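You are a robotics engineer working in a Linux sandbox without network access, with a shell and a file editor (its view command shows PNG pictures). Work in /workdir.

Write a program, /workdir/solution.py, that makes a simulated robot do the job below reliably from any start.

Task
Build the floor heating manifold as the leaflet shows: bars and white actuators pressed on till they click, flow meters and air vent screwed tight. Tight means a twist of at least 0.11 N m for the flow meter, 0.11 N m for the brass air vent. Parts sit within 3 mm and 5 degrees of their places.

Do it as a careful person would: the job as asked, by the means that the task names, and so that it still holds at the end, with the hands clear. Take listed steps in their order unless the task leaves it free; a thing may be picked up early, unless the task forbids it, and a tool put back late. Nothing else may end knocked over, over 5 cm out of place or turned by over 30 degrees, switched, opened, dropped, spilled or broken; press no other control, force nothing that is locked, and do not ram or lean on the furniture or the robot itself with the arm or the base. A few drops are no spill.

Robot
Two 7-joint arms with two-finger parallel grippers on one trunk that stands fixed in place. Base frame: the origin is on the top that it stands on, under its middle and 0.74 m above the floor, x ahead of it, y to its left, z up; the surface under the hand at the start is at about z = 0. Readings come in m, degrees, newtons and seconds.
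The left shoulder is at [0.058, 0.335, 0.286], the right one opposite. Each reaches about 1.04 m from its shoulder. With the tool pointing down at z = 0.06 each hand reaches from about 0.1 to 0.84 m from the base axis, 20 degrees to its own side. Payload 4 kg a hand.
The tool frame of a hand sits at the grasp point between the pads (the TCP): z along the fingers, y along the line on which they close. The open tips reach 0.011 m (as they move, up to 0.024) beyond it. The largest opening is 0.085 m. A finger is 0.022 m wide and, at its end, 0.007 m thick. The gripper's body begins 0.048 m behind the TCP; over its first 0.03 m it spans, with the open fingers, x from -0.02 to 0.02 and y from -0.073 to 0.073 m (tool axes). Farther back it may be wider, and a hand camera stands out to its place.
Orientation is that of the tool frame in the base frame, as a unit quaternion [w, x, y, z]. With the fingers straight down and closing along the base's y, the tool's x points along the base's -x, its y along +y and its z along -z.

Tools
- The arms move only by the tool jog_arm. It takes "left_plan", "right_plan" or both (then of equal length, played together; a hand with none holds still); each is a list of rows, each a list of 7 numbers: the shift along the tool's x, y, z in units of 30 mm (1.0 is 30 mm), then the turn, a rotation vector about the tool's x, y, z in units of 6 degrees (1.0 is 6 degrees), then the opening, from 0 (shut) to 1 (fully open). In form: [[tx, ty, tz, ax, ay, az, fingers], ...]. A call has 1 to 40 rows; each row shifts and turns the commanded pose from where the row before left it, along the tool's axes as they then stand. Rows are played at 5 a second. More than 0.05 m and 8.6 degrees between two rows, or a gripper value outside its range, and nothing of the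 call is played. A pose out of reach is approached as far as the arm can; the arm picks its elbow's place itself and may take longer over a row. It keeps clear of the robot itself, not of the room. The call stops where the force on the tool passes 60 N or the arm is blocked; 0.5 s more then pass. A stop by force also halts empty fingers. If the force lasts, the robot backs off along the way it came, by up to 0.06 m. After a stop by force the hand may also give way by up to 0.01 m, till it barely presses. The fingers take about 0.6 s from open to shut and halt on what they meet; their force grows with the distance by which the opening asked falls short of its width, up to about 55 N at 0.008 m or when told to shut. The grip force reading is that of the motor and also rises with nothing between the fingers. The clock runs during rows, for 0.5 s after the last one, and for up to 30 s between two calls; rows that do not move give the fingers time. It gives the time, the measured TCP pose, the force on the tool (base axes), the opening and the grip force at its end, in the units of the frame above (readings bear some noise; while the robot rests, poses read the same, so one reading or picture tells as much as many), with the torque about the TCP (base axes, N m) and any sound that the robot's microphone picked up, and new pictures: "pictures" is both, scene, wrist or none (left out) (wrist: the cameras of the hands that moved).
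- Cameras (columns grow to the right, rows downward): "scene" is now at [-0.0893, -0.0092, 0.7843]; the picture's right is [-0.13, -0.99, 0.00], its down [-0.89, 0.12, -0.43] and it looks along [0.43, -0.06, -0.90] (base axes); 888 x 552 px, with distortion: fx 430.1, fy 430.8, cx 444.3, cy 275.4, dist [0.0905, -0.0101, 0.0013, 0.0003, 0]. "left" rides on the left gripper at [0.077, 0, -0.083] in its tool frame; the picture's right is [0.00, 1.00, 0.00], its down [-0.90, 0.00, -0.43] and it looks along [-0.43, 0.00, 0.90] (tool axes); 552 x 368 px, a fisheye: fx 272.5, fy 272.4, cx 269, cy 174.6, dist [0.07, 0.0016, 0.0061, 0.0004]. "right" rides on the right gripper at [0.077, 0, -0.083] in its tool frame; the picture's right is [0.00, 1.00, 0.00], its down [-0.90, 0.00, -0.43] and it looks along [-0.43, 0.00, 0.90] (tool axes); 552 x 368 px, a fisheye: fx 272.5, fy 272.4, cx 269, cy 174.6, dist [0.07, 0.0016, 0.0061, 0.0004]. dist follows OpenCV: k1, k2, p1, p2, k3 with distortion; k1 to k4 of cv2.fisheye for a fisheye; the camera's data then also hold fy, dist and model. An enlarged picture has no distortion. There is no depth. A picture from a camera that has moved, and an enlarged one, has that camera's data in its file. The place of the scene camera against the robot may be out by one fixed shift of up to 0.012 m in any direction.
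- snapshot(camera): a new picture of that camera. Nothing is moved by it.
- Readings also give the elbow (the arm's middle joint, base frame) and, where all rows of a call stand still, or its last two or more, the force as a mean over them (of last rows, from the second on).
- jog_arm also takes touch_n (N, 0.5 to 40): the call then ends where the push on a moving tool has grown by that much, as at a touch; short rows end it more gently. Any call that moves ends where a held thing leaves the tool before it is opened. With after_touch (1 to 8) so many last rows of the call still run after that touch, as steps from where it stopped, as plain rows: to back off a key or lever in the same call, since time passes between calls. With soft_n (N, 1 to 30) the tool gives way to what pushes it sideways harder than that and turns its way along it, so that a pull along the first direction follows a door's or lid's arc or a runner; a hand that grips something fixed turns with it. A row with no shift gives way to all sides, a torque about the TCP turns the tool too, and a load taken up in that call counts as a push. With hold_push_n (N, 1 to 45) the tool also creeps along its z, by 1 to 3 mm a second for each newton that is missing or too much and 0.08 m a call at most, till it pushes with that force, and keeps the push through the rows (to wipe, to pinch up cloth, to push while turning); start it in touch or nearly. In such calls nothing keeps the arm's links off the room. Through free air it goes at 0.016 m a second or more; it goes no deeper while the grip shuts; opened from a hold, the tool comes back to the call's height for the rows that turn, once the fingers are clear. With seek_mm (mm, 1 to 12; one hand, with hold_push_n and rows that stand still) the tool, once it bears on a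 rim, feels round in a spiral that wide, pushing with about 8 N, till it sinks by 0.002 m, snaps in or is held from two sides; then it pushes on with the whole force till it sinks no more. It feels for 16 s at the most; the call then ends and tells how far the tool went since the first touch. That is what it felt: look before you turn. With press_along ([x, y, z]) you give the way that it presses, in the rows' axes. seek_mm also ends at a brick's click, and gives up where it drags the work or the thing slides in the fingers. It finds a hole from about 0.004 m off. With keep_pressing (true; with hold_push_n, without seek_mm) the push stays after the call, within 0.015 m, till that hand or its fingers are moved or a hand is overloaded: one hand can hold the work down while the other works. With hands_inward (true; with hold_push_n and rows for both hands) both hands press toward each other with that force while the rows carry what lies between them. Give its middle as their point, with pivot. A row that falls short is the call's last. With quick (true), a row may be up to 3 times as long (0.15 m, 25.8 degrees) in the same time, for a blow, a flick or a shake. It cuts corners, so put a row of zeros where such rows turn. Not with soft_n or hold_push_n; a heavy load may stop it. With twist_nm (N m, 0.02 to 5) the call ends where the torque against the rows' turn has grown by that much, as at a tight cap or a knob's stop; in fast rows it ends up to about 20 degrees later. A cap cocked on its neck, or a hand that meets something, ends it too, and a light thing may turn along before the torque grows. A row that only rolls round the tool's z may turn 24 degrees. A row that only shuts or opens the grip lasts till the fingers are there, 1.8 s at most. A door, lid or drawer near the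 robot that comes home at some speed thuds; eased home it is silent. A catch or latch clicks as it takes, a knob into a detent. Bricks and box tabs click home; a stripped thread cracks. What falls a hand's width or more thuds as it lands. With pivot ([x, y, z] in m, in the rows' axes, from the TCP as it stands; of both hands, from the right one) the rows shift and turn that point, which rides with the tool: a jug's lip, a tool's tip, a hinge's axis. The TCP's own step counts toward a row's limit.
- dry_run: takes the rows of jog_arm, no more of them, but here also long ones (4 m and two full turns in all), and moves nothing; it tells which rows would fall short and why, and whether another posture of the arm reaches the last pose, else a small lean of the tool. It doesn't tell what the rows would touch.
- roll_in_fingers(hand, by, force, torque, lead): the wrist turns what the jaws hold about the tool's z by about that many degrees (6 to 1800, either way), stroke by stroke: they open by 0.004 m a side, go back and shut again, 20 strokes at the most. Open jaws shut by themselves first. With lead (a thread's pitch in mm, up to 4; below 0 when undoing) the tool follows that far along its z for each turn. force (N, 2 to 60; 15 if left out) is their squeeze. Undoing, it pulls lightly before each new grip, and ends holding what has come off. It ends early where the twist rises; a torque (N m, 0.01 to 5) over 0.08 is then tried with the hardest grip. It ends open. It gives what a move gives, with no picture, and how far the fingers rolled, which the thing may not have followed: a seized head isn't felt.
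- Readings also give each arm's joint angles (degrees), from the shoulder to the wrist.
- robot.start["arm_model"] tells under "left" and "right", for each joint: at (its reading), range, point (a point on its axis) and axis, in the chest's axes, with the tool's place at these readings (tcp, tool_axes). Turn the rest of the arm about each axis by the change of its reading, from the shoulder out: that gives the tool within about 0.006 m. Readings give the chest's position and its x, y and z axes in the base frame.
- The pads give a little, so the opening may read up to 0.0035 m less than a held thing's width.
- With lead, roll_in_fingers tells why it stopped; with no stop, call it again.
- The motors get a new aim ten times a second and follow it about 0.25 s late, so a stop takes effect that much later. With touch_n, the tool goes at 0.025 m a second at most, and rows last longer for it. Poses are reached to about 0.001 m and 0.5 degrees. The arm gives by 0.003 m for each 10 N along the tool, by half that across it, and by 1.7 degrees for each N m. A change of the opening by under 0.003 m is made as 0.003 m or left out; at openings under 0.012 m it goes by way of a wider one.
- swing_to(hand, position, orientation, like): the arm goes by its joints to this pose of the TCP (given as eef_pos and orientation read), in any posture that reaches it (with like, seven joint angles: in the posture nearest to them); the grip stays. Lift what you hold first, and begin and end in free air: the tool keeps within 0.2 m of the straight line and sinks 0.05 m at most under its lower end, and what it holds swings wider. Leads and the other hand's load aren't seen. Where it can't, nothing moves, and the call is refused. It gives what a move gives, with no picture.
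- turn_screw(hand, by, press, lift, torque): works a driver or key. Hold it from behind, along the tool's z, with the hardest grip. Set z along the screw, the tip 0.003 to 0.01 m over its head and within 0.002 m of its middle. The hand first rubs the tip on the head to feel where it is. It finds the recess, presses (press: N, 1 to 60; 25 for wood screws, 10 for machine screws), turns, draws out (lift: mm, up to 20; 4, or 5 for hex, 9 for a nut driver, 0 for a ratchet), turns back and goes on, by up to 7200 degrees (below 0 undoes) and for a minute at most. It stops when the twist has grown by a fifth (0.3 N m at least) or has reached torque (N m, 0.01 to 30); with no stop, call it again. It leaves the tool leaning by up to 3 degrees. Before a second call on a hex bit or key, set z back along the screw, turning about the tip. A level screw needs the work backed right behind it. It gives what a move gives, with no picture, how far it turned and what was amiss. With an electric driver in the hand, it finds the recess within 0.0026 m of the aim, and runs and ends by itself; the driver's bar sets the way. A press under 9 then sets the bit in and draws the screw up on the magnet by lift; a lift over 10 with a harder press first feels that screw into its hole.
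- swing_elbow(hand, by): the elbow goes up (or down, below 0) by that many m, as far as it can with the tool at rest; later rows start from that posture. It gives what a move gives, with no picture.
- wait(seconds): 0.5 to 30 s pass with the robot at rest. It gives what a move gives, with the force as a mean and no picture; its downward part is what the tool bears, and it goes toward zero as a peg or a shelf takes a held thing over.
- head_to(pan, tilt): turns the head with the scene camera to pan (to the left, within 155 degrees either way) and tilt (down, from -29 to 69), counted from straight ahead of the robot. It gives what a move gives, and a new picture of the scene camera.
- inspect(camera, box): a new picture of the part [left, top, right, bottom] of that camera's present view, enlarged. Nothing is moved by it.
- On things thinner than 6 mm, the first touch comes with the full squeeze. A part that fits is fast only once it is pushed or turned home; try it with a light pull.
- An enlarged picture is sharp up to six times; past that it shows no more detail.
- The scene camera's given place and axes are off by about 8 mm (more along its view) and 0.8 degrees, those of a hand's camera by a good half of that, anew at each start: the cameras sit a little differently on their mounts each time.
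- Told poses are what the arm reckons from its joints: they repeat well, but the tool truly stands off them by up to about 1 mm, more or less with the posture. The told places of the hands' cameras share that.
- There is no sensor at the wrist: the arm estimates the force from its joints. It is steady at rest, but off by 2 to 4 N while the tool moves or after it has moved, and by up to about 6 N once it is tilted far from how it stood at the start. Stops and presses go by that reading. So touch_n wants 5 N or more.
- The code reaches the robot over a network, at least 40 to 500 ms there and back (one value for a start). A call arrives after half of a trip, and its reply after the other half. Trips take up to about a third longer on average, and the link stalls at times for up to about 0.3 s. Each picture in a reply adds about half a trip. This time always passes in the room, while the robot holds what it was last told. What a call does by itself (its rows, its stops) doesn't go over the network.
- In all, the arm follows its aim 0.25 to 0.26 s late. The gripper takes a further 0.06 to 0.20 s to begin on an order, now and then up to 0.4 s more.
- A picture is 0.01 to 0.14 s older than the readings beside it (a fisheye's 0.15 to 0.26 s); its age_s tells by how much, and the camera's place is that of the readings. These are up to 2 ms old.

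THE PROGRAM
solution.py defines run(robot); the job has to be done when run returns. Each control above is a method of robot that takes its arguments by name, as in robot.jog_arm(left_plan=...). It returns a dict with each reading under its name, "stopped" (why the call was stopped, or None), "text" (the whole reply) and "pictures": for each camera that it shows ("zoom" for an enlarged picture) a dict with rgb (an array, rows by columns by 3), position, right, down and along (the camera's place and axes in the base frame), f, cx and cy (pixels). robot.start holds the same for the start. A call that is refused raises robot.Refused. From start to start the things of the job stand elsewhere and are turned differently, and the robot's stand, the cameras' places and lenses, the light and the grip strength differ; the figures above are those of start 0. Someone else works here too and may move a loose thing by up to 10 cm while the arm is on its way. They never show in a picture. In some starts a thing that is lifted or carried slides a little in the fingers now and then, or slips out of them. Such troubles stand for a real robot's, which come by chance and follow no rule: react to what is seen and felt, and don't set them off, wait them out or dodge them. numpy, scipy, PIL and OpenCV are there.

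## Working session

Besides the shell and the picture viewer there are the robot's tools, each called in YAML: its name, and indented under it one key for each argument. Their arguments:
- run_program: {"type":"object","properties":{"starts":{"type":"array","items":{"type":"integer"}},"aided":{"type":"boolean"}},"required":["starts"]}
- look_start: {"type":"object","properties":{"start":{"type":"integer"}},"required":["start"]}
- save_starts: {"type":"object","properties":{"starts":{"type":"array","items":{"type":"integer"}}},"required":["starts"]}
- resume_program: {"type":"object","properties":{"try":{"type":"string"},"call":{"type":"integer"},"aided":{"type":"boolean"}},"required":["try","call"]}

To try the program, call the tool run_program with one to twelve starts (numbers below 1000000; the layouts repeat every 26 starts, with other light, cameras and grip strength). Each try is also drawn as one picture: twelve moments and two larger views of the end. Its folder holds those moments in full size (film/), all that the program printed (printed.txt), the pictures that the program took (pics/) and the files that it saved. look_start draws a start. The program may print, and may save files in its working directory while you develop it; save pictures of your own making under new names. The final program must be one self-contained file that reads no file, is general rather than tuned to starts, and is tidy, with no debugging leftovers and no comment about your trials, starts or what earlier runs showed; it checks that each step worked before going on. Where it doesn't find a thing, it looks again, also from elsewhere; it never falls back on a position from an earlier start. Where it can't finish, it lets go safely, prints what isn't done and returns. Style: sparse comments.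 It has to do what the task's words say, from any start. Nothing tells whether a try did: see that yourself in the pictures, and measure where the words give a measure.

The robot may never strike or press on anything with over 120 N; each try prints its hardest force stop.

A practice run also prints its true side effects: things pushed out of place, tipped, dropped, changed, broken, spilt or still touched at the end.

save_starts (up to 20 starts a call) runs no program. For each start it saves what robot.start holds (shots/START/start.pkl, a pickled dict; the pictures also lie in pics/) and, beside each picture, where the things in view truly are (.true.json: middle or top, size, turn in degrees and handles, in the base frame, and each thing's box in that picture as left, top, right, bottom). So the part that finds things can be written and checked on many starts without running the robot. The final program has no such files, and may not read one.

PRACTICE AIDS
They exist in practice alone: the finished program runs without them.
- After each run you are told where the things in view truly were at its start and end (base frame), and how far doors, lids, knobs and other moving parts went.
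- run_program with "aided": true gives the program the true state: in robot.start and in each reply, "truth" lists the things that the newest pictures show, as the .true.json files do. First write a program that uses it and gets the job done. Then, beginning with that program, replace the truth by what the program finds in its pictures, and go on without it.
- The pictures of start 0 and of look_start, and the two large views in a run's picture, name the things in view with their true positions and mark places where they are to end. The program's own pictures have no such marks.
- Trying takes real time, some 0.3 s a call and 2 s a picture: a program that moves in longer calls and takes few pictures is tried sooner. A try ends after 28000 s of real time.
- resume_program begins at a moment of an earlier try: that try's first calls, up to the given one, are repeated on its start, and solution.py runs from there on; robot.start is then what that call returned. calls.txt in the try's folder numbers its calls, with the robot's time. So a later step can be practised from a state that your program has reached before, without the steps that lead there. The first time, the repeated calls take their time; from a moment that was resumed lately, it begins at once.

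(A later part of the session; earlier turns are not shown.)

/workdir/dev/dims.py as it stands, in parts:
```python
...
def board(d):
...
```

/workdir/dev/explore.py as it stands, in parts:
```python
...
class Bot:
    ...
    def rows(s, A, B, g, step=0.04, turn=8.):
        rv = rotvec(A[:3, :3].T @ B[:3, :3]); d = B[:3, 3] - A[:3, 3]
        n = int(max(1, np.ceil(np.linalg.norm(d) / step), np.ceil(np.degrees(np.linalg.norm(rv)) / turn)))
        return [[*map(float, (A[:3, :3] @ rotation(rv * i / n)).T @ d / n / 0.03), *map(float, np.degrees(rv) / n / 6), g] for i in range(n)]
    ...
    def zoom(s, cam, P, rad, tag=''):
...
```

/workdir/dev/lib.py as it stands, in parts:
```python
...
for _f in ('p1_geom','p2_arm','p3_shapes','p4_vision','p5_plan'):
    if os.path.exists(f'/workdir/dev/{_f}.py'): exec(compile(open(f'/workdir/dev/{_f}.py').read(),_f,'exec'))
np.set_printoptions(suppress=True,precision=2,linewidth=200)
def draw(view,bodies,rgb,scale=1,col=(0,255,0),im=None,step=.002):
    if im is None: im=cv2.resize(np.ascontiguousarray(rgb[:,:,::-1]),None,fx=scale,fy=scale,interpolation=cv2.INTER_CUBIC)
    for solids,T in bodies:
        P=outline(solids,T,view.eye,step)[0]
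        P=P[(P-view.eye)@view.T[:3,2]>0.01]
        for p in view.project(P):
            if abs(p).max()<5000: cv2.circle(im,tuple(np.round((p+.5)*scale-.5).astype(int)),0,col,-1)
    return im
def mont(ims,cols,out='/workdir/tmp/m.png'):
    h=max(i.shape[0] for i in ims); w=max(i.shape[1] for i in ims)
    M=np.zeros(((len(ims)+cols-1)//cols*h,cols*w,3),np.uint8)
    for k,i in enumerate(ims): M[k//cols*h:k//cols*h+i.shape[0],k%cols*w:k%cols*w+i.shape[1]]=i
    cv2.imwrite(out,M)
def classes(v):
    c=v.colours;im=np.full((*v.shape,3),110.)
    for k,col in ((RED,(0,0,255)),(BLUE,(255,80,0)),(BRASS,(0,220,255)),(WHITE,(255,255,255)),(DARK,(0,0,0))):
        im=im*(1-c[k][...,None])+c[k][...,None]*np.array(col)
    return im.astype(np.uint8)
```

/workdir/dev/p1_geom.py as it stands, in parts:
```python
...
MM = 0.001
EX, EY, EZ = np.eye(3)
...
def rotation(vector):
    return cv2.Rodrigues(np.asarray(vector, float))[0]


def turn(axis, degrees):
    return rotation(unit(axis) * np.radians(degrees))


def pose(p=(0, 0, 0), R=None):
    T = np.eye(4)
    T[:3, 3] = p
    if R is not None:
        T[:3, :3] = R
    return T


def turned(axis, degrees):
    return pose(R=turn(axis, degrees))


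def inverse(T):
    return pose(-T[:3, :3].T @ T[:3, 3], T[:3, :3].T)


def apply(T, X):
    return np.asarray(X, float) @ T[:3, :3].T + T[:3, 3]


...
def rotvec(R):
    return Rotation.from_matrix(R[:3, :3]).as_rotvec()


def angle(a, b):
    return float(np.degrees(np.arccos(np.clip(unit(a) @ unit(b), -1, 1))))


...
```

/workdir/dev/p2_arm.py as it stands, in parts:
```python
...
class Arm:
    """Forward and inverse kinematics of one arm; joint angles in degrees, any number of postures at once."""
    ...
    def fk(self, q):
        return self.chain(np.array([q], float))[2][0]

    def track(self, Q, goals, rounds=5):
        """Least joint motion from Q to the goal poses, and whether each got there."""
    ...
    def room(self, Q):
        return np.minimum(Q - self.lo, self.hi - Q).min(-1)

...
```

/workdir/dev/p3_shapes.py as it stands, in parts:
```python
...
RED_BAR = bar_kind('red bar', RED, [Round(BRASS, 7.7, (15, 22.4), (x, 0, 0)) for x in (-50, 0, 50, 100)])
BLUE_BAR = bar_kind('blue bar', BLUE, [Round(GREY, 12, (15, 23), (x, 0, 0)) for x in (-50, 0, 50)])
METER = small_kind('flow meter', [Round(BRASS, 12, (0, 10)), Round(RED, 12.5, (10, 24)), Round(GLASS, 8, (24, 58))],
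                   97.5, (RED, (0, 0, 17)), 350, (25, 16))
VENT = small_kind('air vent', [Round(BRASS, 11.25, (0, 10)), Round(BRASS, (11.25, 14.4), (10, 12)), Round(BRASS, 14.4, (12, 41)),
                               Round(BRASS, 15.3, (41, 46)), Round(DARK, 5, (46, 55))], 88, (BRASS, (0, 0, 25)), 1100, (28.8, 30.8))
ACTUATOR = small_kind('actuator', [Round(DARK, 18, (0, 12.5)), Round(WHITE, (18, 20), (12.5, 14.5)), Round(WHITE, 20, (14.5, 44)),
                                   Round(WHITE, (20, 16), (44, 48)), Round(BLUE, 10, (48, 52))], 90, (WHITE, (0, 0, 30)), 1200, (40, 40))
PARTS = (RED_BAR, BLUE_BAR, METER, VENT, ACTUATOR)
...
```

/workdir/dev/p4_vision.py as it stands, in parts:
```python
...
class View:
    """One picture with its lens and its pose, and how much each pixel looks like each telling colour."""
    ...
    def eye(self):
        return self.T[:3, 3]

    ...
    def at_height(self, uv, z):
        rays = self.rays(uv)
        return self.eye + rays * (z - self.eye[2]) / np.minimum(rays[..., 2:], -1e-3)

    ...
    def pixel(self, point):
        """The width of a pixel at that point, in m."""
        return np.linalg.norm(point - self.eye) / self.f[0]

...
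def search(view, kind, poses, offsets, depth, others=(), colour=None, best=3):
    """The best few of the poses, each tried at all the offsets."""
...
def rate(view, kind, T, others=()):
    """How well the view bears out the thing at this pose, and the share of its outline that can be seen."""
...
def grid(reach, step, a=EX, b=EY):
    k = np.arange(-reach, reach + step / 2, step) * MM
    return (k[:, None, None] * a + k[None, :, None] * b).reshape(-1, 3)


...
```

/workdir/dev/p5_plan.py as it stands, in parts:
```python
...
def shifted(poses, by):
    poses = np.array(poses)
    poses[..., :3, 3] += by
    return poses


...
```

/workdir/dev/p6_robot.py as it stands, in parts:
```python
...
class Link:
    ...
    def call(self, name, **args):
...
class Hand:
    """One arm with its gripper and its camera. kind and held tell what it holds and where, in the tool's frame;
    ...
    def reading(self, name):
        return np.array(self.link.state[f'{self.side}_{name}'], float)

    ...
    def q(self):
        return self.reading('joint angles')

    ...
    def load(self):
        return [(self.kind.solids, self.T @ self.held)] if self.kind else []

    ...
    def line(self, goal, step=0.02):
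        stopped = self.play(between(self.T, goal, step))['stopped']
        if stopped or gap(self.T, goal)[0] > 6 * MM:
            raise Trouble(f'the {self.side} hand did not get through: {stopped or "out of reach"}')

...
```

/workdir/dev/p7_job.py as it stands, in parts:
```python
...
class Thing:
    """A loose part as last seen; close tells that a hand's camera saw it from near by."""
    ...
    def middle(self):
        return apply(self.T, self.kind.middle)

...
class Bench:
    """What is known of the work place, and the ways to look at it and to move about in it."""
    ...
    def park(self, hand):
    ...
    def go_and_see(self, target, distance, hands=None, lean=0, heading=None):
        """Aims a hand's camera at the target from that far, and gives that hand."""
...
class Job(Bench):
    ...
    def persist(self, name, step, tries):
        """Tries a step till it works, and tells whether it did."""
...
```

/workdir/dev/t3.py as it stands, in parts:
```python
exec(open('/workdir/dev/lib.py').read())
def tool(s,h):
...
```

```bash
cd /workdir && cat > dev/hook.py <<'E'


# ---- dev hook
import pickle, time, traceback, os
np.set_printoptions(suppress=True, precision=1, linewidth=220)
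_NAMES = {'red manifold bar': RED_BAR, 'blue manifold bar': BLUE_BAR, 'flow meter': METER, 'valve actuator': ACTUATOR, 'brass air vent': VENT}
_REC, _TRUTH, _JOB = [], [[]], []
def _pack(r):
    r = dict(r)
    if r.get('pictures'):
        r['pictures'] = {c: {**p, 'rgb': cv2.imencode('.png', np.asarray(p['rgb']), [cv2.IMWRITE_PNG_COMPRESSION, 1])[1]} for c, p in r['pictures'].items()}
    return r
class _Spy:
    def __init__(s, robot):
        s.robot, s.start, s.Refused = robot, robot.start, robot.Refused
        _REC.append(('start', {}, _pack(robot.start)))
    def __getattr__(s, name):
        def f(**k):
            try: r = getattr(s.robot, name)(**k)
            except s.Refused as e:
                _REC.append((name, k, str(e))); print(f'      [{len(_REC)-1}] refused', name, str(e)[:100]); raise
            _REC.append((name, k, _pack(r)))
            if r.get('pictures') and 'truth' in r: _TRUTH[0] = r['truth']
            odd = [l[:170] for l in r.get('text', '').split('\n') if l.startswith(('stopped', 'heard', 'fingers rolled')) or 'leant' in l or 'out of reach' in l or 'left the' in l]
            if odd: print(f'      [{len(_REC)-1}]', name, *odd)
            return r
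        return f
def _err(kind, T):
    m = apply(T, kind.middle if kind.spins else [-.005, 0, .001])
    c = [t for t in _TRUTH[0] if _NAMES.get(t['name']) is kind]
    if not c: return ''
    t = min(c, key=lambda t: np.linalg.norm(t['centre'] - m))
    return f"err {(m - t['centre']) * 1000} tilt {angle(T[:3, 2], EZ):.1f}/{t['tilt']}"
def _wrap(cls, name, after):
    f = getattr(cls, name)
    def g(self, *a, **k):
        t = time.process_time()
        try: r = f(self, *a, **k)
        except Trouble as e:
            print(f'  [{len(_REC)-1}] {name} FAILED {e}'); raise
        text = after(self, r, *a, **k)
        if text is not None: print(f"  [{len(_REC)-1}] {self.link.state.get('time_s', 0):.0f}s cpu {time.process_time()-t:.1f} {name} {text}")
        return r
    setattr(cls, name, g)
def _held(h): return f'{h.side} w {h.width*1000:.1f} p {h.held[:3,3]*1000} axis {np.degrees(h.held[:3,2] if h.kind.spins else h.held[:3,0])}' if h.kind else 'empty'
_wrap(Bench, 'observe', lambda s, r, v: ''.join(f"\n        {t.kind.name} {t.score:.2f} {'close' if t.close else ''} {t.middle*1000} {_err(t.kind, t.T)}" for t in s.loose if v.pixel(np.array([.3,0,0])) > 1.5*MM and v.eye[2] > .7 or np.linalg.norm(t.middle[:2] - v.at_height(np.array(v.shape[::-1])/2, 0)[:2]) < .15))
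_wrap(Bench, 'survey_room', lambda s, r, v: f'edge {s.edge} board {None if s.board is None else s.board[:3,3]*1000} leaflet {None if s.leaflet is None else s.leaflet[:3,3]*1000}')
_wrap(Bench, 'calibrate', lambda s, r, h, d: f'{h.side} {h.correction[:3,3]*1000} {np.degrees(rotvec(h.correction))*10}/10 board {s.board[:3,3]*1000} {np.degrees(rotvec(s.board))[2]:.2f}')
_wrap(Bench, 'set_up', lambda s, r: f'scene {s.scene_correction[:3,3]*1000} {np.degrees(rotvec(s.scene_correction))}')
_wrap(Bench, 'travel', lambda s, r, h, w: f'{h.side} {h.T[:3,3]*1000} z {h.T[:3,2]*10} q {h.q.round()} cost {w[0][0]:.2f} n {len(w)}' if os.path.exists('/workdir/dev/verbose') else None)
_wrap(Job, 'approach', lambda s, r, h, t, g, v: f'{t.kind.name} {_err(t.kind, t.T)} F {h.reading("wrist_force")}')
_wrap(Job, 'pick', lambda s, r, t: _held(r))
_wrap(Job, 'check_held', lambda s, r, h, more=(): f'{_held(h)} score {rate(r, h.kind, h.T @ h.held)[0]:.2f} {_err(h.kind, h.T @ h.held)}')
_wrap(Job, 'hand_over', lambda s, r, h: f'{_held(r)} at {r.T[:3,3]*1000}')
_wrap(Job, 'put_down', lambda s, r, h: f'{h.T[:3,3]*1000}')
_wrap(Job, 'refit_board', lambda s, r, *a: f'{(r[:3,3]-s.board[:3,3])*1000}')
_wrap(Job, 'set_on', lambda s, r, h, seat: f'{h.side} over seat {((h.T @ h.held)[:3,3]-r[:3,3])*1000} F {h.reading("wrist_force")} q {h.q.round()}')
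_wrap(Job, 'press', lambda s, r, h: f'z {(h.T @ h.held)[2,3]*1000:.1f}')
_wrap(Job, 'screw', lambda s, r, h, t: f'{(h.T[:3,3]-t[:3,3])*1000} q {h.q.round()}')
_wrap(Job, 'seated', lambda s, r, v, kind, seat: f'{r and (round(r[0]*1000,1), round(r[1],1))} nominal {_err(kind, s.board @ seat)}')
_wrap(Job, 'build', lambda s, r, kind, seat: f'======== {kind.name} DONE')
_run = run
def run(robot):
    t = time.time()
    try: _run(_Spy(robot))
    except Exception:
        traceback.print_exc(file=__import__('sys').stdout)
    finally:
        print(f'calls {len(_REC)-1} cpu {time.process_time():.0f} wall {time.time()-t:.0f}')
        if not getattr(robot, 'replay', False): pickle.dump(_REC, open('rec.pkl', 'wb'))
E
cat > dev/build.sh <<'E'
#!/bin/bash
cd /workdir/dev; cat p1_geom.py p2_arm.py p3_shapes.py p4_vision.py p5_plan.py p6_robot.py p7_job.py > ../solution.py
[ "$1" = final ] || cat hook.py >> ../solution.py
python3 -m py_compile ../solution.py && wc -l ../solution.py
E
chmod +x dev/build.sh; touch dev/verbose; dev/build.sh
cat > dev/fake.py <<'E'
# kinematic stand-in for the robot: catches plain errors and planning failures; vision is replaced by the layout's truth
import sys,pickle,json,time
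src=''.join(open(f'/workdir/dev/{f}.py').read() for f in 'p1_geom p2_arm p3_shapes p4_vision p5_plan p6_robot p7_job'.split())
exec(compile(src,'/workdir/solution.py','exec'))
np.set_printoptions(suppress=True,precision=1,linewidth=200)
NAMES={'red manifold bar':RED_BAR,'blue manifold bar':BLUE_BAR,'flow meter':METER,'valve actuator':ACTUATOR,'brass air vent':VENT}
if __name__=='__main__':
  for i in range(26):
    F,th,e=pickle.load(open(f'/workdir/tmp/lay{i}.pkl','rb'))
    for n,T in F:
        k=[k for k in PARTS if k.name==n]
        if not k: continue
        k=k[0];m=apply(T,k.middle);t=min((t for t in th if NAMES.get(t['name']) is k),key=lambda t:np.linalg.norm(t['centre']-m))
        d=T[:3,2] if k.spins else T[:3,0]
        if i<7: print(i,n,t['yaw'],t['tilt'],round(np.degrees(np.arctan2(d[1],d[0]))),round(T[2,1],1))
E
python3 dev/fake.py | sort -k2,3 -s | head -70
```

```text
1610 ../solution.py
0 actuator -100.0 90 79 0.0
2 actuator -104.0 90 77 0.0
4 actuator -112.0 90 158 0.0
4 actuator -137.0 90 42 0.0
5 actuator -157.0 90 -47 0.0
5 actuator -160.0 90 -47 0.0
3 actuator -19.0 90 160 0.0
2 actuator -32.0 90 -120 0.0
1 actuator -56.0 90 124 0.0
6 actuator -56.0 90 123 0.0
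3 actuator 107.0 90 -73 0.0
5 actuator 157.0 90 -24 0.0
1 actuator 170.0 90 -11 0.0
4 actuator 171.0 90 -9 0.0
0 actuator 5.0 90 -175 0.0
0 actuator 80.0 90 171 0.0
2 actuator 87.0 90 -91 0.0
6 actuator 96.0 90 -72 0.0
0 air vent 167.0 88 -14 0.0
1 air vent 162.0 88 -18 0.0
2 air vent 7.0 88 -172 0.0
3 air vent -72.0 88 106 0.0
4 air vent 82.0 88 -99 0.0
5 air vent 48.0 88 -132 0.0
6 air vent -154.0 88 24 0.0
0 blue bar -175.0 80 -175 1.0
1 blue bar -82.0 80 -81 1.0
3 blue bar -159.0 80 176 1.0
4 blue bar -166.0 80 -166 1.0
5 blue bar -15.0 80 -13 1.0
0 flow meter -121.0 98 -121 0.0
0 flow meter -42.0 98 -45 0.0
0 flow meter -105.0 98 -109 0.0
1 flow meter -89.0 98 -90 0.0
1 flow meter 78.0 98 76 0.0
1 flow meter 36.0 98 34 0.0
2 flow meter -134.0 98 -136 0.0
2 flow meter -21.0 98 -20 0.0
2 flow meter -8.0 98 -7 0.0
3 flow meter -88.0 98 -86 0.0
3 flow meter -86.0 98 -89 0.0
4 flow meter -120.0 98 -120 0.0
4 flow meter 138.0 98 135 0.0
4 flow meter 19.0 98 20 0.0
5 flow meter 158.0 98 156 0.0
5 flow meter -15.0 98 -16 0.0
6 flow meter 136.0 98 136 0.0
6 flow meter -131.0 98 -129 0.0
6 flow meter 111.0 98 112 0.0
0 red bar -116.0 80 -116 1.0
1 red bar -25.0 80 -25 1.0
2 red bar -171.0 80 -171 1.0
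3 red bar 10.0 80 10 1.0
3 red bar 10.0 80 -123 -1.0
4 red bar 21.0 80 20 1.0
5 red bar -1.0 80 -1 1.0
6 red bar 105.0 80 105 1.0
```

```bash
cd /workdir && python3 - <<'E'
s=open('dev/fake.py').read().split("if __name__")[0]
s+='''
class Refused(Exception): pass
class Fake:
    Refused=Refused
    def __init__(s,i):
        s.start=pickle.load(open(f'/workdir/shots/{i}/start.pkl','rb'));s.st={k:v for k,v in s.start.items() if k!='pictures'}
        s.arm={h:Arm(s.start['arm_model'][h],pose(s.start['chest position'])) for h in('left','right')};s.n=0;s.expect=0;s.deg=0
    def put(s,h,q):
        T=s.arm[h].fk(q);s.st.update({h+'_joint angles':q,h+'_eef_pos':T[:3,3],h+'_orientation':np.roll(Rotation.from_matrix(T[:3,:3]).as_quat(),1)})
    def reply(s,**k): s.n+=1;return {**s.st,'stopped':None,**k}
    def swing_to(s,hand,position,orientation,like):
        s.deg+=np.abs(np.array(like)-s.st[hand+'_joint angles']).max();s.put(hand,np.array(like));return s.reply()
    def head_to(s,pan,tilt): s.st['head pan, tilt']=[pan,tilt];return s.reply()
    def jog_arm(s,left_plan=None,right_plan=None,**o):
        h='left' if left_plan else 'right';rows=left_plan or right_plan;a=s.arm[h];q=np.array([s.st[h+'_joint angles']],float);T=a.fk(q[0]);stop=None
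        for r in rows:
            assert np.linalg.norm(r[:3])*.03<=.05 and np.linalg.norm(r[3:6])*6<=8.6 and 0<=r[6]<=1,r
            T=T@pose(np.array(r[:3])*.03,rotation(np.radians(np.array(r[3:6])*6)));q,ok=a.track(q,T)
            if a.room(q)[0]<0: print('      JOINT LIMIT',h,q.round());stop='limit';break
        s.put(h,q[0]);g=rows[-1][6]*.085
        if g>0 or s.expect: s.st[h+'_grip_width']=g or s.expect;s.expect=0
        return s.reply(heard='snap',stopped=stop)
    def roll_in_fingers(s,**k): return s.reply(**{'fingers rolled':620,'stopped':'torque asked for'})
def layout(i):
    F,th,e=pickle.load(open(f'/workdir/tmp/lay{i}.pkl','rb'));L=[]
    for t in th:
        k=NAMES.get(t['name'])
        if k:
            T=turned(EZ,t['yaw']+180*(k in(VENT,ACTUATOR)))@k.rests[(0 if t['tilt']>40 else -1)]
            m=apply(T,k.middle if k.spins else [-.005,0,.001]);T=pose([*(t['centre']-m)[:2],0])@T;L.append(Thing(k,T,1,True))
    t=[t for t in th if 'leaf' in t['name']][0];lf=pose([*t['centre'][:2],0],turn(EZ,t['yaw']+90))@pose([-.0965,0,0])
    return e,pose([.29,e-.625,0]),lf,L
class Dry(Job):
    def view(s,*a): return None
    def survey_room(s,v): s.edge,s.board,s.leaflet,s.loose=s.lay
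    def set_up(s):
        s.edge=s.lay[0]
        for hand in s.hands: hand.line(shifted(hand.T,max(0,.41-hand.T[2,3])*EZ))
        for hand in s.hands: s.park(hand)
        s.link.call('head_to',pan=0,tilt=62);s.survey_room(0)
        for hand in s.hands:
            for heading in (0,90,180,270): s.go_and_see(apply(s.board,BOARD.middle),.33,[hand],20,heading)
    def find(s,kind):
        ts=[t for t in s.loose if t.kind is kind]
        if not ts: raise KeyError
        t=ts[s.random.integers(len(ts))];s.go_and_see(t.middle,.2+kind.size);return t
    def check_held(s,*a): pass
    def approach(s,hand,thing,grasp,vias):
        for via in vias: hand.line(shifted(thing.T@grasp,via));hand.trail.append(hand.T)
    def refit_board(s,*a): return s.board
    def seated(s,*a): return 0,0
_take=Hand.take
def take(s,kind,held,width):
    s.link.robot.expect=width;_take(s,kind,held,width)
    print(f'    {s.side} takes {kind.name} at',s.T[:3,3]*1000,'tilt %.0f'%angle(s.T[:3,2],-EZ),'held',held[:3,3]*1000,'%.0f'%angle(held[:3,2],-EZ),s.q.round())
Hand.take=take
if __name__=='__main__':
  for i in map(int,sys.argv[1:]):
    t0=time.time();r=Fake(i);job=Dry(r);job.lay=layout(i);print('layout',i,'edge %.2f'%job.lay[0])
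    if not job.persist('PROBLEM setup',job.set_up,3): continue
    for kind,seat_ in STEPS:
        try:
            if not job.persist('PROBLEM '+kind.name,functools.partial(job.build,kind,seat_),3): print('FAILED');job.fitted.append((kind,seat_))
        except KeyError: print('    missing',kind.name);job.fitted.append((kind,seat_))
    print('  calls',r.n,'swing s %.0f'%(r.deg/22),'time %.0f'%(time.time()-t0))
'''
open('dev/fake.py','w').write(s)
E
python3 dev/fake.py 0
```

```text
layout 0 edge 0.55
    left takes red bar at [426.7 308.5  29.9] tilt 10 held [-25.   -0.   13.2] 90 [  6.  39.  -0. 112.   6.  38. -75.]
    right takes red bar at [393.  184.6 140.3] tilt 30 held [-28.  -0.   8.] 0 [ 35.  39. -19.  94. -18.  27. -33.]
    right takes blue bar at [ 339.2 -289.5   29.9] tilt 10 held [25.   0.  13.2] 90 [  -1.   32.    3.  137.  -42.   17. -131.]
    left takes blue bar at [298.3 186.  136.3] tilt 45 held [28.  0.  8.] 0 [-10.  31.   0. 127. -42.  60.  69.]
    left takes flow meter at [236.  369.   29.8] tilt 22 held [10.4  0.  11.1] 120 [-30.  35.   1. 139. -24.  28.  -5.]
    right takes flow meter at [340.  104.5 164.6] tilt 45 held [ 0. -0. 53.] 0 [ 37.  28.  -1. 122. -93.  34. -44.]
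    right takes flow meter at [115.4 225.9  29.8] tilt 23 held [-11.6   0.   20.2] 75 [ 73.  48.   0.  96. -40.  33. -82.]
    left takes flow meter at [297.5 187.6 151. ] tilt 52 held [-0. -0. 56.] 0 [-13.  34.  -0. 125. -42.  67. -18.]
PROBLEM flow meter: there is no way to grip the flow meter
PROBLEM flow meter: there is no way to grip the flow meter
PROBLEM flow meter: there is no way to grip the flow meter
FAILED
    right takes air vent at [229.4 159.6  28.7] tilt 2 held [12.   0.  14.3] 90 [72. 47. -0. 91.  3. 42. 93.]
    left takes air vent at [340.  191.9 147.7] tilt 60 held [-0.  -0.  52.1] 0 [-25.  39.  -0. 133. -61.  64.  -8.]
    right takes actuator at [ 424.1 -157.2   35. ] tilt 15 held [11.6  0.  12.5] 105 [ 33.  42.  -0. 105.  16.  45.  34.]
    left takes actuator at [340.  195.6 142.6] tilt 67 held [ 0.  -0.  51.1] 0 [-29.  47.  -0. 131. -60.  68.  -2.]
    right takes actuator at [ 492.6 -443.8   30.1] tilt 0 held [-12.    0.   10.1] 90 [-15.  41.  -0. 106.   0.  33.  95.]
    left takes actuator at [340.  188.9 150.8] tilt 60 held [ 0.  -0.  51.1] 0 [-25.  38.  -0. 133. -61.  64.  -9.]
    right takes actuator at [ 335.2 -433.5   32.8] tilt 12 held [12.  -0.  13.1] 90 [-30.  34.   1. 129. -23.  26.  58.]
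    left takes actuator at [340.  190.4 148.2] tilt 60 held [ 0.   0.  51.1] 0 [-25.  39.  -0. 133. -61.  64.  -8.]
  calls 320 swing s 298 time 50
```

```bash
cd /workdir && python3 - <<'E'
s=open('dev/fake.py').read()
s=s.replace("    return e,pose([.29,e-.625,0]),lf,L","""    B=[T for n,T in F if n=='board'][0];d=[];w=[]
    for n,T in F:
        k=[k for k in PARTS if k.name==n]
        if k:
            m=apply(T,k[0].middle);x=min((t.middle-m for t in L if t.kind is k[0]),key=np.linalg.norm)
            if np.linalg.norm(x)<.03: d.append(x);w.append(1/(.01+np.linalg.norm(m-B[:3,3])**2))
    return e,pose((B[:3,3]+np.average(d,0,w))*[1,1,0]),lf,L""")
open('dev/fake.py','w').write(s)
E
(python3 dev/fake.py 0 1 2 3 4 5 6 7 8 9 10 11 12 > tmp/f1.txt 2>&1 & OMP_NUM_THREADS=1 python3 dev/fake.py 13 14 15 16 17 18 19 20 21 22 23 24 25 > tmp/f2.txt 2>&1; wait) ; cat tmp/f1.txt tmp/f2.txt | grep -v takes
```

```text
Still running in the background as job /tmp/bash_jobs.1000/4cd3c7cb333b (pid 2584).
```

```bash
cd /workdir && sleep 120; cat tmp/f1.txt tmp/f2.txt | grep -v takes; top -bn1 | head -12
```

```text
layout 0 edge 0.55
PROBLEM flow meter: there is no way to grip the flow meter
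PROBLEM flow meter: there is no way to grip the flow meter
PROBLEM flow meter: there is no way to grip the flow meter
PROBLEM flow meter: there is no way to grip the flow meter
FAILED
  calls 337 swing s 330 time 68
layout 1 edge 0.54
PROBLEM flow meter: there is no way to grip the flow meter
PROBLEM flow meter: there is no way to grip the flow meter
PROBLEM flow meter: there is no way to grip the flow meter
PROBLEM flow meter: there is no way to grip the flow meter
FAILED
PROBLEM flow meter: there is no way to grip the flow meter
PROBLEM flow meter: there is no way to grip the flow meter
  calls 323 swing s 301 time 71
layout 2 edge 0.51
  calls 347 swing s 326 time 74
layout 3 edge 0.45
      JOINT LIMIT right [[   7.   17.  -39.  143.   21.  -19. -178.]]
PROBLEM actuator: the right hand did not get through: limit
  calls 375 swing s 372 time 74
layout 4 edge 0.66
PROBLEM actuator: no way was found for the left hand
PROBLEM actuator: no way was found for the left hand
  calls 373 swing s 359 time 112
layout 5 edge 0.36
  calls 350 swing s 308 time 71
layout 6 edge 0.44
PROBLEM flow meter: there is no way to grip the flow meter
PROBLEM flow meter: there is no way to grip the flow meter
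PROBLEM flow meter: there is no way to grip the flow meter
PROBLEM flow meter: there is no way to grip the flow meter
FAILED
  calls 320 swing s 308 time 68
layout 7 edge 0.43
  calls 359 swing s 335 time 59
layout 14 edge 0.64
  calls 381 swing s 374 time 64
layout 15 edge 0.45
PROBLEM air vent: there is no way to grip the air vent
PROBLEM air vent: there is no way to grip the air vent
PROBLEM air vent: there is no way to grip the air vent
FAILED
  calls 345 swing s 349 time 61
layout 16 edge 0.40
PROBLEM air vent: no way was found for the left hand
PROBLEM air vent: no way was found for the left hand
PROBLEM air vent: no way was found for the left hand
FAILED
  calls 330 swing s 323 time 65
layout 17 edge 0.55
  calls 361 swing s 350 time 69
layout 18 edge 0.36
  calls 348 swing s 311 time 56
layout 19 edge 0.43
  calls 360 swing s 316 time 57
layout 20 edge 0.67
top - 13:17:01 up  1:21,  0 users,  load average: 2.73, 2.47, 1.63
Tasks: 84 total, 3 running, 81 sleep, 0 d-sleep, 0 stopped, 0 zombie
%Cpu(s): 97.6 us,  2.4 sy,  0.0 ni,  0.0 id,  0.0 wa,  0.0 hi,  0.0 si,  0.0 st 
MiB Mem :   3984.7 total,   3330.5 free,    691.4 used,    173.8 buff/cache     
MiB Swap:      0.0 total,      0.0 free,      0.0 used.   3293.3 avail Mem 

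  PID USER      PR  NI    VIRT    RES    SHR S  %CPU  %MEM     TIME+ COMMAND
 2588 agent     20   0  658356 228944  49204 R 136.8   5.6  13:39.51 python3.13
 2589 agent     20   0  560008 184612  49244 R  58.6   4.5   9:30.87 python3.13
  438 root      20   0   27756  22124   5640 S   4.9   0.5   0:19.35 python3.13
    1 root      10 -10   64996  13192  10072 S   0.0   0.3   0:14.42 process_a+
    2 root      20   0       0      0      0 S   0.0   0.0   0:00.00 kthreadd
```

```bash
cd /workdir && sleep 200; cat tmp/f1.txt tmp/f2.txt | grep -v takes | awk '/layout 7 /,/layout 14/; /layout 20 /,0' ; dev/build.sh
```

```text
layout 7 edge 0.43
PROBLEM actuator: there is no way to grip the actuator
PROBLEM actuator: there is no way to grip the actuator
PROBLEM actuator: there is no way to grip the actuator
PROBLEM actuator: there is no way to grip the actuator
PROBLEM actuator: there is no way to grip the actuator
PROBLEM actuator: there is no way to grip the actuator
FAILED
  calls 349 swing s 360 time 86
layout 8 edge 0.42
PROBLEM actuator: there is no way to grip the actuator
PROBLEM actuator: there is no way to grip the actuator
PROBLEM actuator: there is no way to grip the actuator
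PROBLEM actuator: there is no way to grip the actuator
FAILED
  calls 323 swing s 295 time 73
layout 9 edge 0.43
  calls 331 swing s 302 time 64
Traceback (most recent call last):
  File "/workdir/dev/fake.py", line 71, in <module>
    t0=time.time();r=Fake(i);job=Dry(r);job.lay=layout(i);print('layout',i,'edge %.2f'%job.lay[0])
                                                ~~~~~~^^^
  File "/workdir/dev/fake.py", line 37, in layout
    t=[t for t in th if 'leaf' in t['name']][0];lf=pose([*t['centre'][:2],0],turn(EZ,t['yaw']+90))@pose([-.0965,0,0])
      ~~~~~~~~~~~~~~~~~~~~~~~~~~~~~~~~~~~~~~^^^
IndexError: list index out of range
layout 13 edge 0.43
  calls 359 swing s 335 time 59
layout 14 edge 0.64
layout 20 edge 0.67
  calls 356 swing s 311 time 66
layout 21 edge 0.44
  calls 397 swing s 384 time 65
layout 22 edge 0.41
  calls 358 swing s 318 time 69
layout 23 edge 0.44
PROBLEM actuator: no way was found for the right hand
PROBLEM actuator: no way was found for the right hand
PROBLEM actuator: no way was found for the right hand
FAILED
  calls 387 swing s 380 time 67
layout 24 edge 0.70
  calls 373 swing s 360 time 67
layout 25 edge 0.42
PROBLEM actuator: there is no way to grip the actuator
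PROBLEM actuator: there is no way to grip the actuator
PROBLEM actuator: there is no way to grip the actuator
PROBLEM actuator: there is no way to grip the actuator
PROBLEM actuator: there is no way to grip the actuator
FAILED
  calls 329 swing s 308 time 54
1610 ../solution.py
```

run_program:
  starts: [2]
  aided: true

```text
start 2: the program ran to its end; ended at 170 s after 62 calls; force stops 0; side effects: none; picture: runs/013_start2/film.png
truly, at the start (base frame, m): red manifold bar middle [0.385, 0.169, 0.018], turned -171.0 degrees; blue manifold bar middle [0.442, -0.503, 0.018], turned 55.0 degrees; flow meter middle [0.303, 0.374, 0.012], turned -8.0 degrees; valve actuator middle [0.443, -0.173, 0.02], turned -32.0 degrees; flow meter middle [0.105, 0.203, 0.012], turned -134.0 degrees; valve actuator middle [0.313, -0.34, 0.02], turned 87.0 degrees; flow meter middle [0.203, 0.096, 0.012], turned -21.0 degrees; valve actuator middle [0.234, -0.433, 0.02], turned -104.0 degrees; brass air vent middle [0.115, 0.116, 0.015], turned 7.0 degrees; manifold leaflet middle [0.587, -0.088, 0.133], turned -90.0 degrees
truly, at the end (base frame, m): red manifold bar middle [0.385, 0.169, 0.018], turned -171.0 degrees; blue manifold bar middle [0.442, -0.503, 0.018], turned 55.0 degrees; flow meter middle [0.303, 0.374, 0.012], turned -8.0 degrees; valve actuator middle [0.443, -0.173, 0.02], turned -32.0 degrees; flow meter middle [0.105, 0.203, 0.012], turned -134.0 degrees; valve actuator middle [0.313, -0.34, 0.02], turned 87.0 degrees; flow meter middle [0.203, 0.096, 0.012], turned -21.0 degrees; valve actuator middle [0.234, -0.433, 0.02], turned -104.0 degrees; brass air vent middle [0.115, 0.116, 0.015], turned 7.0 degrees
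[-3.4 -2.  -9.2] q [ 33.  30.  -1.  82. -21.  79.  60.] cost 0.19 n 427
  [21] calibrate FAILED the views of the left camera do not agree on the board
  [21] set_up FAILED the views of the left camera do not agree on the board
looking round: the views of the left camera do not agree on the board
  [25] 65s cpu 0.0 travel left [300.3 309.1 419.5] z [ -0.   0. -10.] q [  7. -10.   2.  95.   0.  95.  -5.] cost 0.00 n 1
  [27] 66s cpu 7.1 survey_room edge 0.5160000000000002 board [301.1 -87.7  12. ] leaflet [ 511.  -101.7    0.9]
  [28] 77s cpu 0.0 travel left [282.9 -16.7 268.3] z [ 0.4 -3.  -9.5] q [ 47.   7.  -4. 110. -12.  49. -46.] cost 0.19 n 351
  [31] 85s cpu 0.0 travel left [253.2 -61.3 275.6] z [ 1.7 -0.9 -9.8] q [  70.   13.    2.   98.    8.   60. -163.] cost 0.82 n 274
  [37] 106s cpu 0.1 travel left [312.6  -2.2 268.8] z [-0.4 -2.9 -9.6] q [ 39.  10.  -4. 105. -16.  55. 148.] cost 1.17 n 364
  [39] 110s cpu 0.0 travel left [333.2  54.4 240.4] z [-1.6 -4.9 -8.6] q [ 22.  13.   1. 114. -37.  58.  90.] cost 0.40 n 425
  [40] calibrate FAILED the views of the left camera do not agree on the board
  [40] set_up FAILED the views of the left camera do not agree on the board
looking round: the views of the left camera do not agree on the board
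  [45] 120s cpu 0.0 travel left [300.  308.3 419.6] z [  0.  -0. -10.] q [  6. -10.   1.  95.   0.  95.  -5.] cost 0.00 n 1
  [47] 121s cpu 8.0 survey_room edge 0.5180000000000002 board [301.  -87.7  12. ] leaflet [ 511.  -101.7    0.9]
  [48] 133s cpu 0.0 travel left [ 283.  -158.7  267.9] z [ 0.4  2.9 -9.6] q [ 70.  46.   1.  47.   7. 103. -67.] cost 0.63 n 351
  [51] 140s cpu 0.0 travel left [252.4 -65.5 276.1] z [ 1.7 -0.9 -9.8] q [  71.   14.    2.   98.    8.   60. -163.] cost 0.58 n 272
  [56] 158s cpu 0.1 travel left [ 308.3 -147.8  268.5] z [-0.3  2.9 -9.6] q [ 65.  48.  -1.  44.   6. 105. 113.] cost 1.12 n 367
  [59] 163s cpu 0.0 travel left [330.5  47.2 240.7] z [-1.6 -4.9 -8.6] q [ 22.  13.  -0. 114. -38.  57.  89.] cost 0.59 n 423
  [60] calibrate FAILED the views of the left camera do not agree on the board
  [60] set_up FAILED the views of the left camera do not agree on the board
looking round: the views of the left camera do not agree on the board
  [62] 170s cpu 0.0 travel left [299.9 308.4 419.2] z [ -0.  -0. -10.] q [  5. -10.   0.  95.   0.  95.  -5.] cost 0.00 n 1
Not fitted: red bar, blue bar, flow meter, flow meter, flow meter, air vent, actuator, actuator, actuator
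calls 62 cpu 33 wall 164
```

```bash
cd /workdir && head -30 runs/013_start2/printed.txt | cut -c1-200; cat > dev/replay.py <<'E'
# usage: exec(open('dev/replay.py').read()); R=Replay('runs/013_start2', upto); run(R)
import os; os.environ['OPENBLAS_NUM_THREADS']='1'
import sys,pickle,json,time,glob
for _f in 'p1_geom p2_arm p3_shapes p4_vision p5_plan p6_robot p7_job hook'.split(): exec(compile(open(f'/workdir/dev/{_f}.py').read(),f'/workdir/dev/{_f}.py','exec'))
exec('def draw'+open('/workdir/dev/lib.py').read().split('def draw')[1])
class Stop(BaseException): pass
class Refused(Exception): pass
def unpack(r):
    r=dict(r)
    if r.get('pictures'): r['pictures']={c:{**p,'rgb':cv2.imdecode(p['rgb'],1)} for c,p in r['pictures'].items()}
    return r
class Replay:
    Refused=Refused;replay=True
    def __init__(s,run,upto=10**9):
        s.rec=pickle.load(open(glob.glob(f'/workdir/runs/{run}*')[0]+'/rec.pkl','rb'));s.start=unpack(s.rec[0][2]);s.n=0;s.upto=min(upto,len(s.rec)-1)
    def __getattr__(s,name):
        def f(**k):
            s.n+=1
            if s.n>s.upto: raise Stop
            n,a,r=s.rec[s.n]
            if n!=name: print('DIVERGED',s.n,n,name);raise Stop
            if isinstance(r,str): raise Refused(r)
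            return unpack(r)
        return f
VIEWS=[]
_vi=View.__init__
def _vinit(s,p,*a,**k): _vi(s,p,*a,**k);s.picture=p['rgb'];s.n=len(_REC)-1;VIEWS.append(s);del VIEWS[:-12]
View.__init__=_vinit
_ji=Bench.__init__
def _jinit(s,r): _JOB[:]=[s];_ji(s,r)
Bench.__init__=_jinit
def replay(run_,upto=10**9):
    try: run(Replay(run_,upto))
    except Stop: pass
    return _JOB[0]
E
python3 - <<'E'
exec(open('/workdir/dev/replay.py').read())
j=replay('013',21)
print(j.board[:3,3]*1000,j.hands[0].correction[:3,3]*1000,np.degrees(rotvec(j.hands[0].correction)),[rate(v,BOARD,j.board) for v in VIEWS[-4:]])
mont([draw(v,[(BOARD.solids,j.board)],v.picture) for v in VIEWS[-4:]],2)
E
```

```text
  [5] 12s cpu 0.0 travel left [300.1 308.8 419.5] z [ -0.   0. -10.] q [  7. -10.   2.  95.   0.  95.  -6.] cost 0.46 n 75
  [7] 18s cpu 0.0 travel right [ 299.6 -531.   420. ] z [  0.   0. -10.] q [-26.  -0.  14.  86.  -0.  94.  40.] cost 0.31 n 162
  [9] 20s cpu 7.9 survey_room edge 0.5180000000000002 board [305.9 -88.3   0. ] leaflet [ 511.  -101.7    0.9]
  [10] 31s cpu 0.0 travel left [329.9 -88.7 266.5] z [-1.4  0.1 -9.9] q [ 53.  31.  -1.  72.  -6.  82. -52.] cost 0.16 n 333
  [13] 37s cpu 0.0 travel left [335.5 -57.8 263.9] z [-1.8 -0.9 -9.8] q [  48.   26.    1.   81.  -12.   76. -133.] cost 0.28 n 271
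  [18] 53s cpu 0.1 travel left [269.9 -75.4 266.4] z [ 1.4 -0.  -9.9] q [ 65.  20.  -3.  90.   9.  67. 109.] cost 0.81 n 363
  [20] 57s cpu 0.0 travel left [374.2 -15.8 246.3] z [-3.4 -2.  -9.2] q [ 33.  30.  -1.  82. -21.  79.  60.] cost 0.19 n 427
  [21] calibrate FAILED the views of the left camera do not agree on the board
  [21] set_up FAILED the views of the left camera do not agree on the board
looking round: the views of the left camera do not agree on the board
  [25] 65s cpu 0.0 travel left [300.3 309.1 419.5] z [ -0.   0. -10.] q [  7. -10.   2.  95.   0.  95.  -5.] cost 0.00 n 1
  [27] 66s cpu 7.1 survey_room edge 0.5160000000000002 board [301.1 -87.7  12. ] leaflet [ 511.  -101.7    0.9]
  [28] 77s cpu 0.0 travel left [282.9 -16.7 268.3] z [ 0.4 -3.  -9.5] q [ 47.   7.  -4. 110. -12.  49. -46.] cost 0.19 n 351
  [31] 85s cpu 0.0 travel left [253.2 -61.3 275.6] z [ 1.7 -0.9 -9.8] q [  70.   13.    2.   98.    8.   60. -163.] cost 0.82 n 274
  [37] 106s cpu 0.1 travel left [312.6  -2.2 268.8] z [-0.4 -2.9 -9.6] q [ 39.  10.  -4. 105. -16.  55. 148.] cost 1.17 n 364
  [39] 110s cpu 0.0 travel left [333.2  54.4 240.4] z [-1.6 -4.9 -8.6] q [ 22.  13.   1. 114. -37.  58.  90.] cost 0.40 n 425
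  [40] calibrate FAILED the views of the left camera do not agree on the board
  [40] set_up FAILED the views of the left camera do not agree on the board
looking round: the views of the left camera do not agree on the board
  [45] 120s cpu 0.0 travel left [300.  308.3 419.6] z [  0.  -0. -10.] q [  6. -10.   1.  95.   0.  95.  -5.] cost 0.00 n 1
  [47] 121s cpu 8.0 survey_room edge 0.5180000000000002 board [301.  -87.7  12. ] leaflet [ 511.  -101.7    0.9]
  [48] 133s cpu 0.0 travel left [ 283.  -158.7  267.9] z [ 0.4  2.9 -9.6] q [ 70.  46.   1.  47.   7. 103. -67.] cost 0.63 n 351
  [51] 140s cpu 0.0 travel left [252.4 -65.5 276.1] z [ 1.7 -0.9 -9.8] q [  71.   14.    2.   98.    8.   60. -163.] cost 0.58 n 272
  [56] 158s cpu 0.1 travel left [ 308.3 -147.8  268.5] z [-0.3  2.9 -9.6] q [ 65.  48.  -1.  44.   6. 105. 113.] cost 1.12 n 367
  [59] 163s cpu 0.0 travel left [330.5  47.2 240.7] z [-1.6 -4.9 -8.6] q [ 22.  13.  -0. 114. -38.  57.  89.] cost 0.59 n 423
  [60] calibrate FAILED the views of the left camera do not agree on the board
  [60] set_up FAILED the views of the left camera do not agree on the board
looking round: the views of the left camera do not agree on the board
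  [62] 170s cpu 0.0 travel left [299.9 308.4 419.2] z [ -0.  -0. -10.] q [  5. -10.   0.  95.   0.  95.  -5.] cost 0.00 n 1
Not fitted: red bar, blue bar, flow meter, flow meter, flow meter, air vent, actuator, actuator, actuatorTraceback (most recent call last):
  File "<stdin>", line 2, in <module>
  File "<string>", line 33, in replay
  File "<string>", line 15, in __init__
FileNotFoundError: [Errno 2] No such file or directory: '/workdir/runs/013_start2/rec.pkl'
```

View /workdir/tmp/m.png

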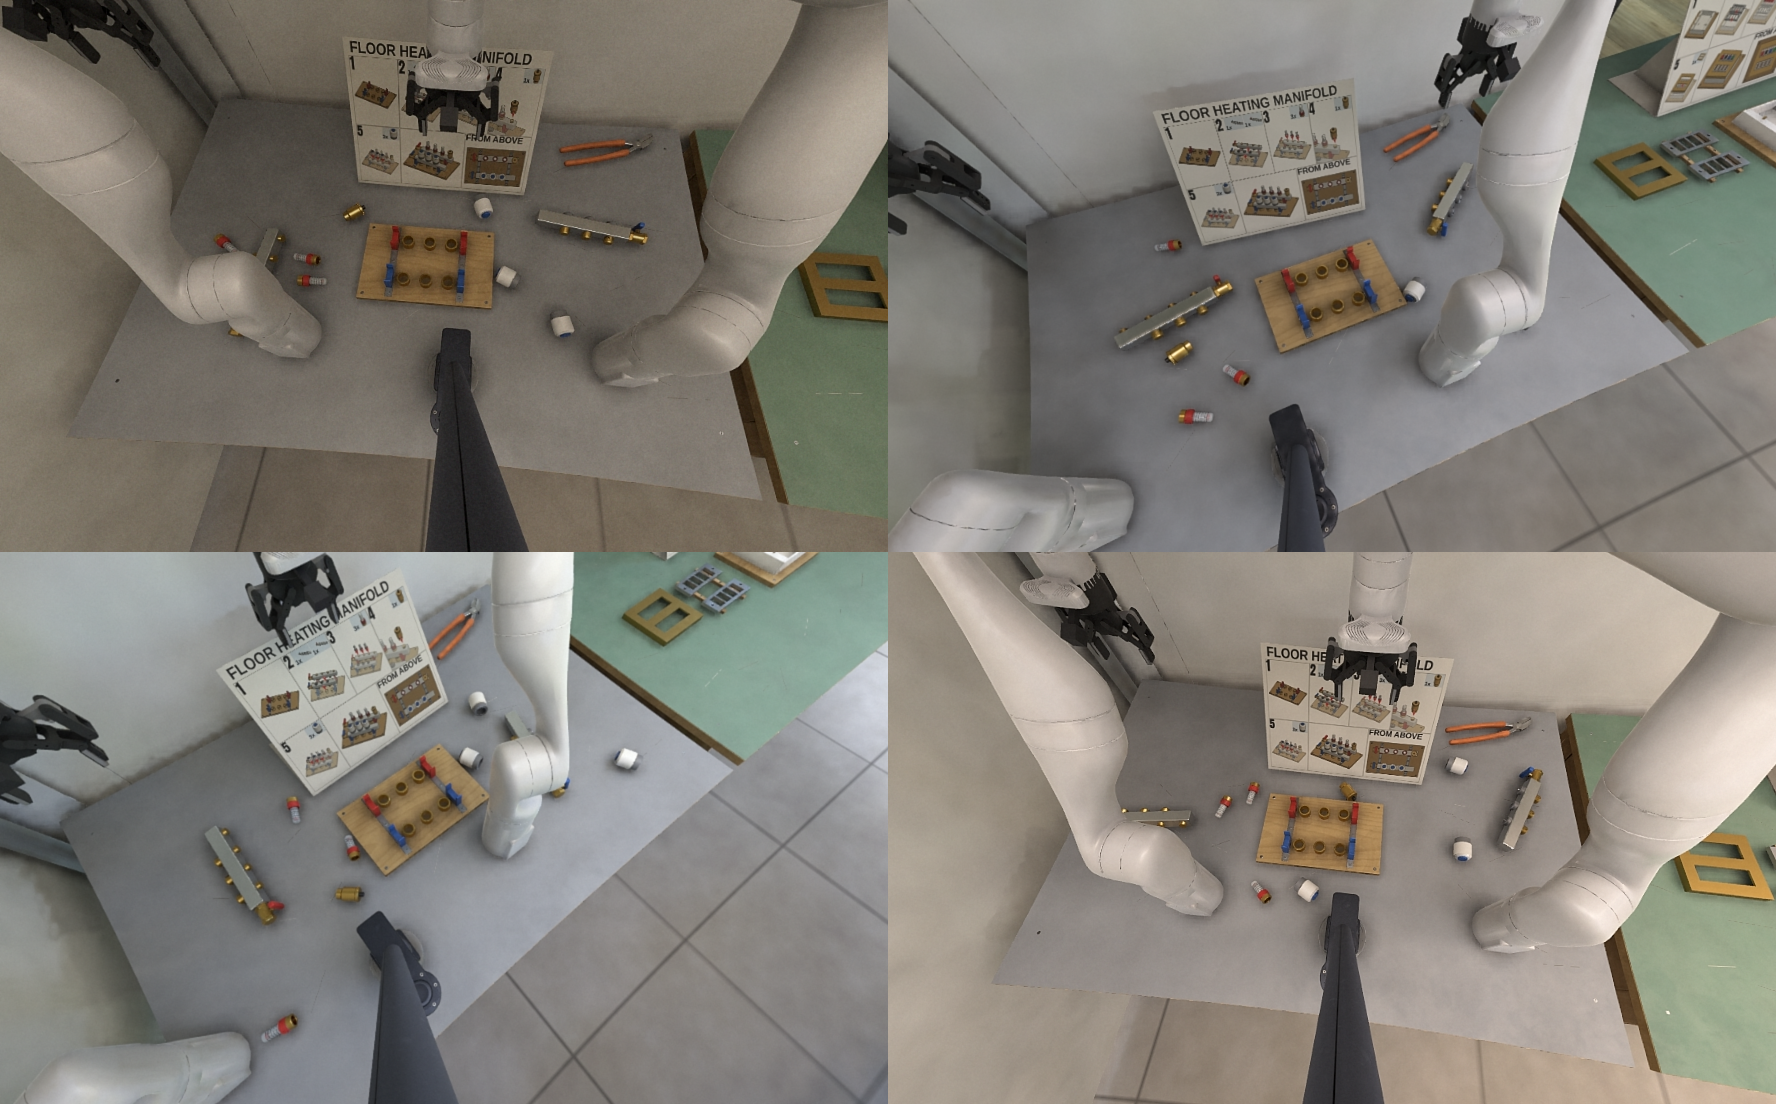

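```bash
cd /workdir && sed -i "s/if not getattr(robot, 'replay', False):/if type(robot).__name__ != 'Replay':/" dev/hook.py && ls runs/013_start2/pics | head -20 && python3 - <<'E'
exec(open('/workdir/dev/replay.py').read())
def load(f):
    p=json.load(open(f.replace('.png','.json')));p['rgb']=cv2.imread(f)[:,:,::-1];return p
fs=sorted(glob.glob('runs/013_start2/pics/*zoom.png'))[:4]
board=pose([.3059,-.0883,0]);views=[];corr=np.eye(4);ims=[]
for f in fs:
    views.append(View(load(f),corr))
    if len(views)==1:
        r=search(views[0], BOARD, [board], grid(30, 2), 2 * MM);print(r[0][0]);board=r[0][1]
    board = fit(views, BOARD, board, [10, 10, 0, 0, 0, 2], [12, 9, 6, 4, 2.5, 1.5, 1], lens=[4, 4, 4, 0.5, 0.5, 0.5])
    corr=inverse(views[0].told) @ views[0].T
    print(board[:3,3]*1000,corr[:3,3]*1000,np.degrees(rotvec(corr)),[round(rate(v,BOARD,board)[0],2) for v in views])
mont([draw(v,[(BOARD.solids,board)],v.picture) for v in views]+[classes(v) for v in views[:2]],3)
E
```

```text
000_left.json
000_left.png
000_right.json
000_right.png
000_scene.json
000_scene.png
001_scene.json
001_scene.png
010_scene.json
010_scene.png
011_scene.json
011_scene.png
014_zoom.json
014_zoom.png
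018_zoom.json
018_zoom.png
025_zoom.json
025_zoom.png
027_zoom.json
027_zoom.png
0.43740907
[293.6 -70.1   0. ] [-0.6 -3.9  7.5] [0.2 0.2 0.2] [np.float32(0.32)]
[294.3 -75.3   0. ] [ 3.5 -4.2  7.4] [0.3 0.4 0.1] [np.float32(0.32), np.float32(0.37)]
[294.1 -75.    0. ] [ 2.  -4.8  7. ] [ 0.2  0.7 -0.3] [np.float32(0.31), np.float32(0.38), np.float32(0.43)]
[294.3 -74.8   0. ] [ 3.1 -4.2  7. ] [ 0.3  0.5 -0.1] [np.float32(0.3), np.float32(0.38), np.float32(0.4), np.float32(0.3)]
```

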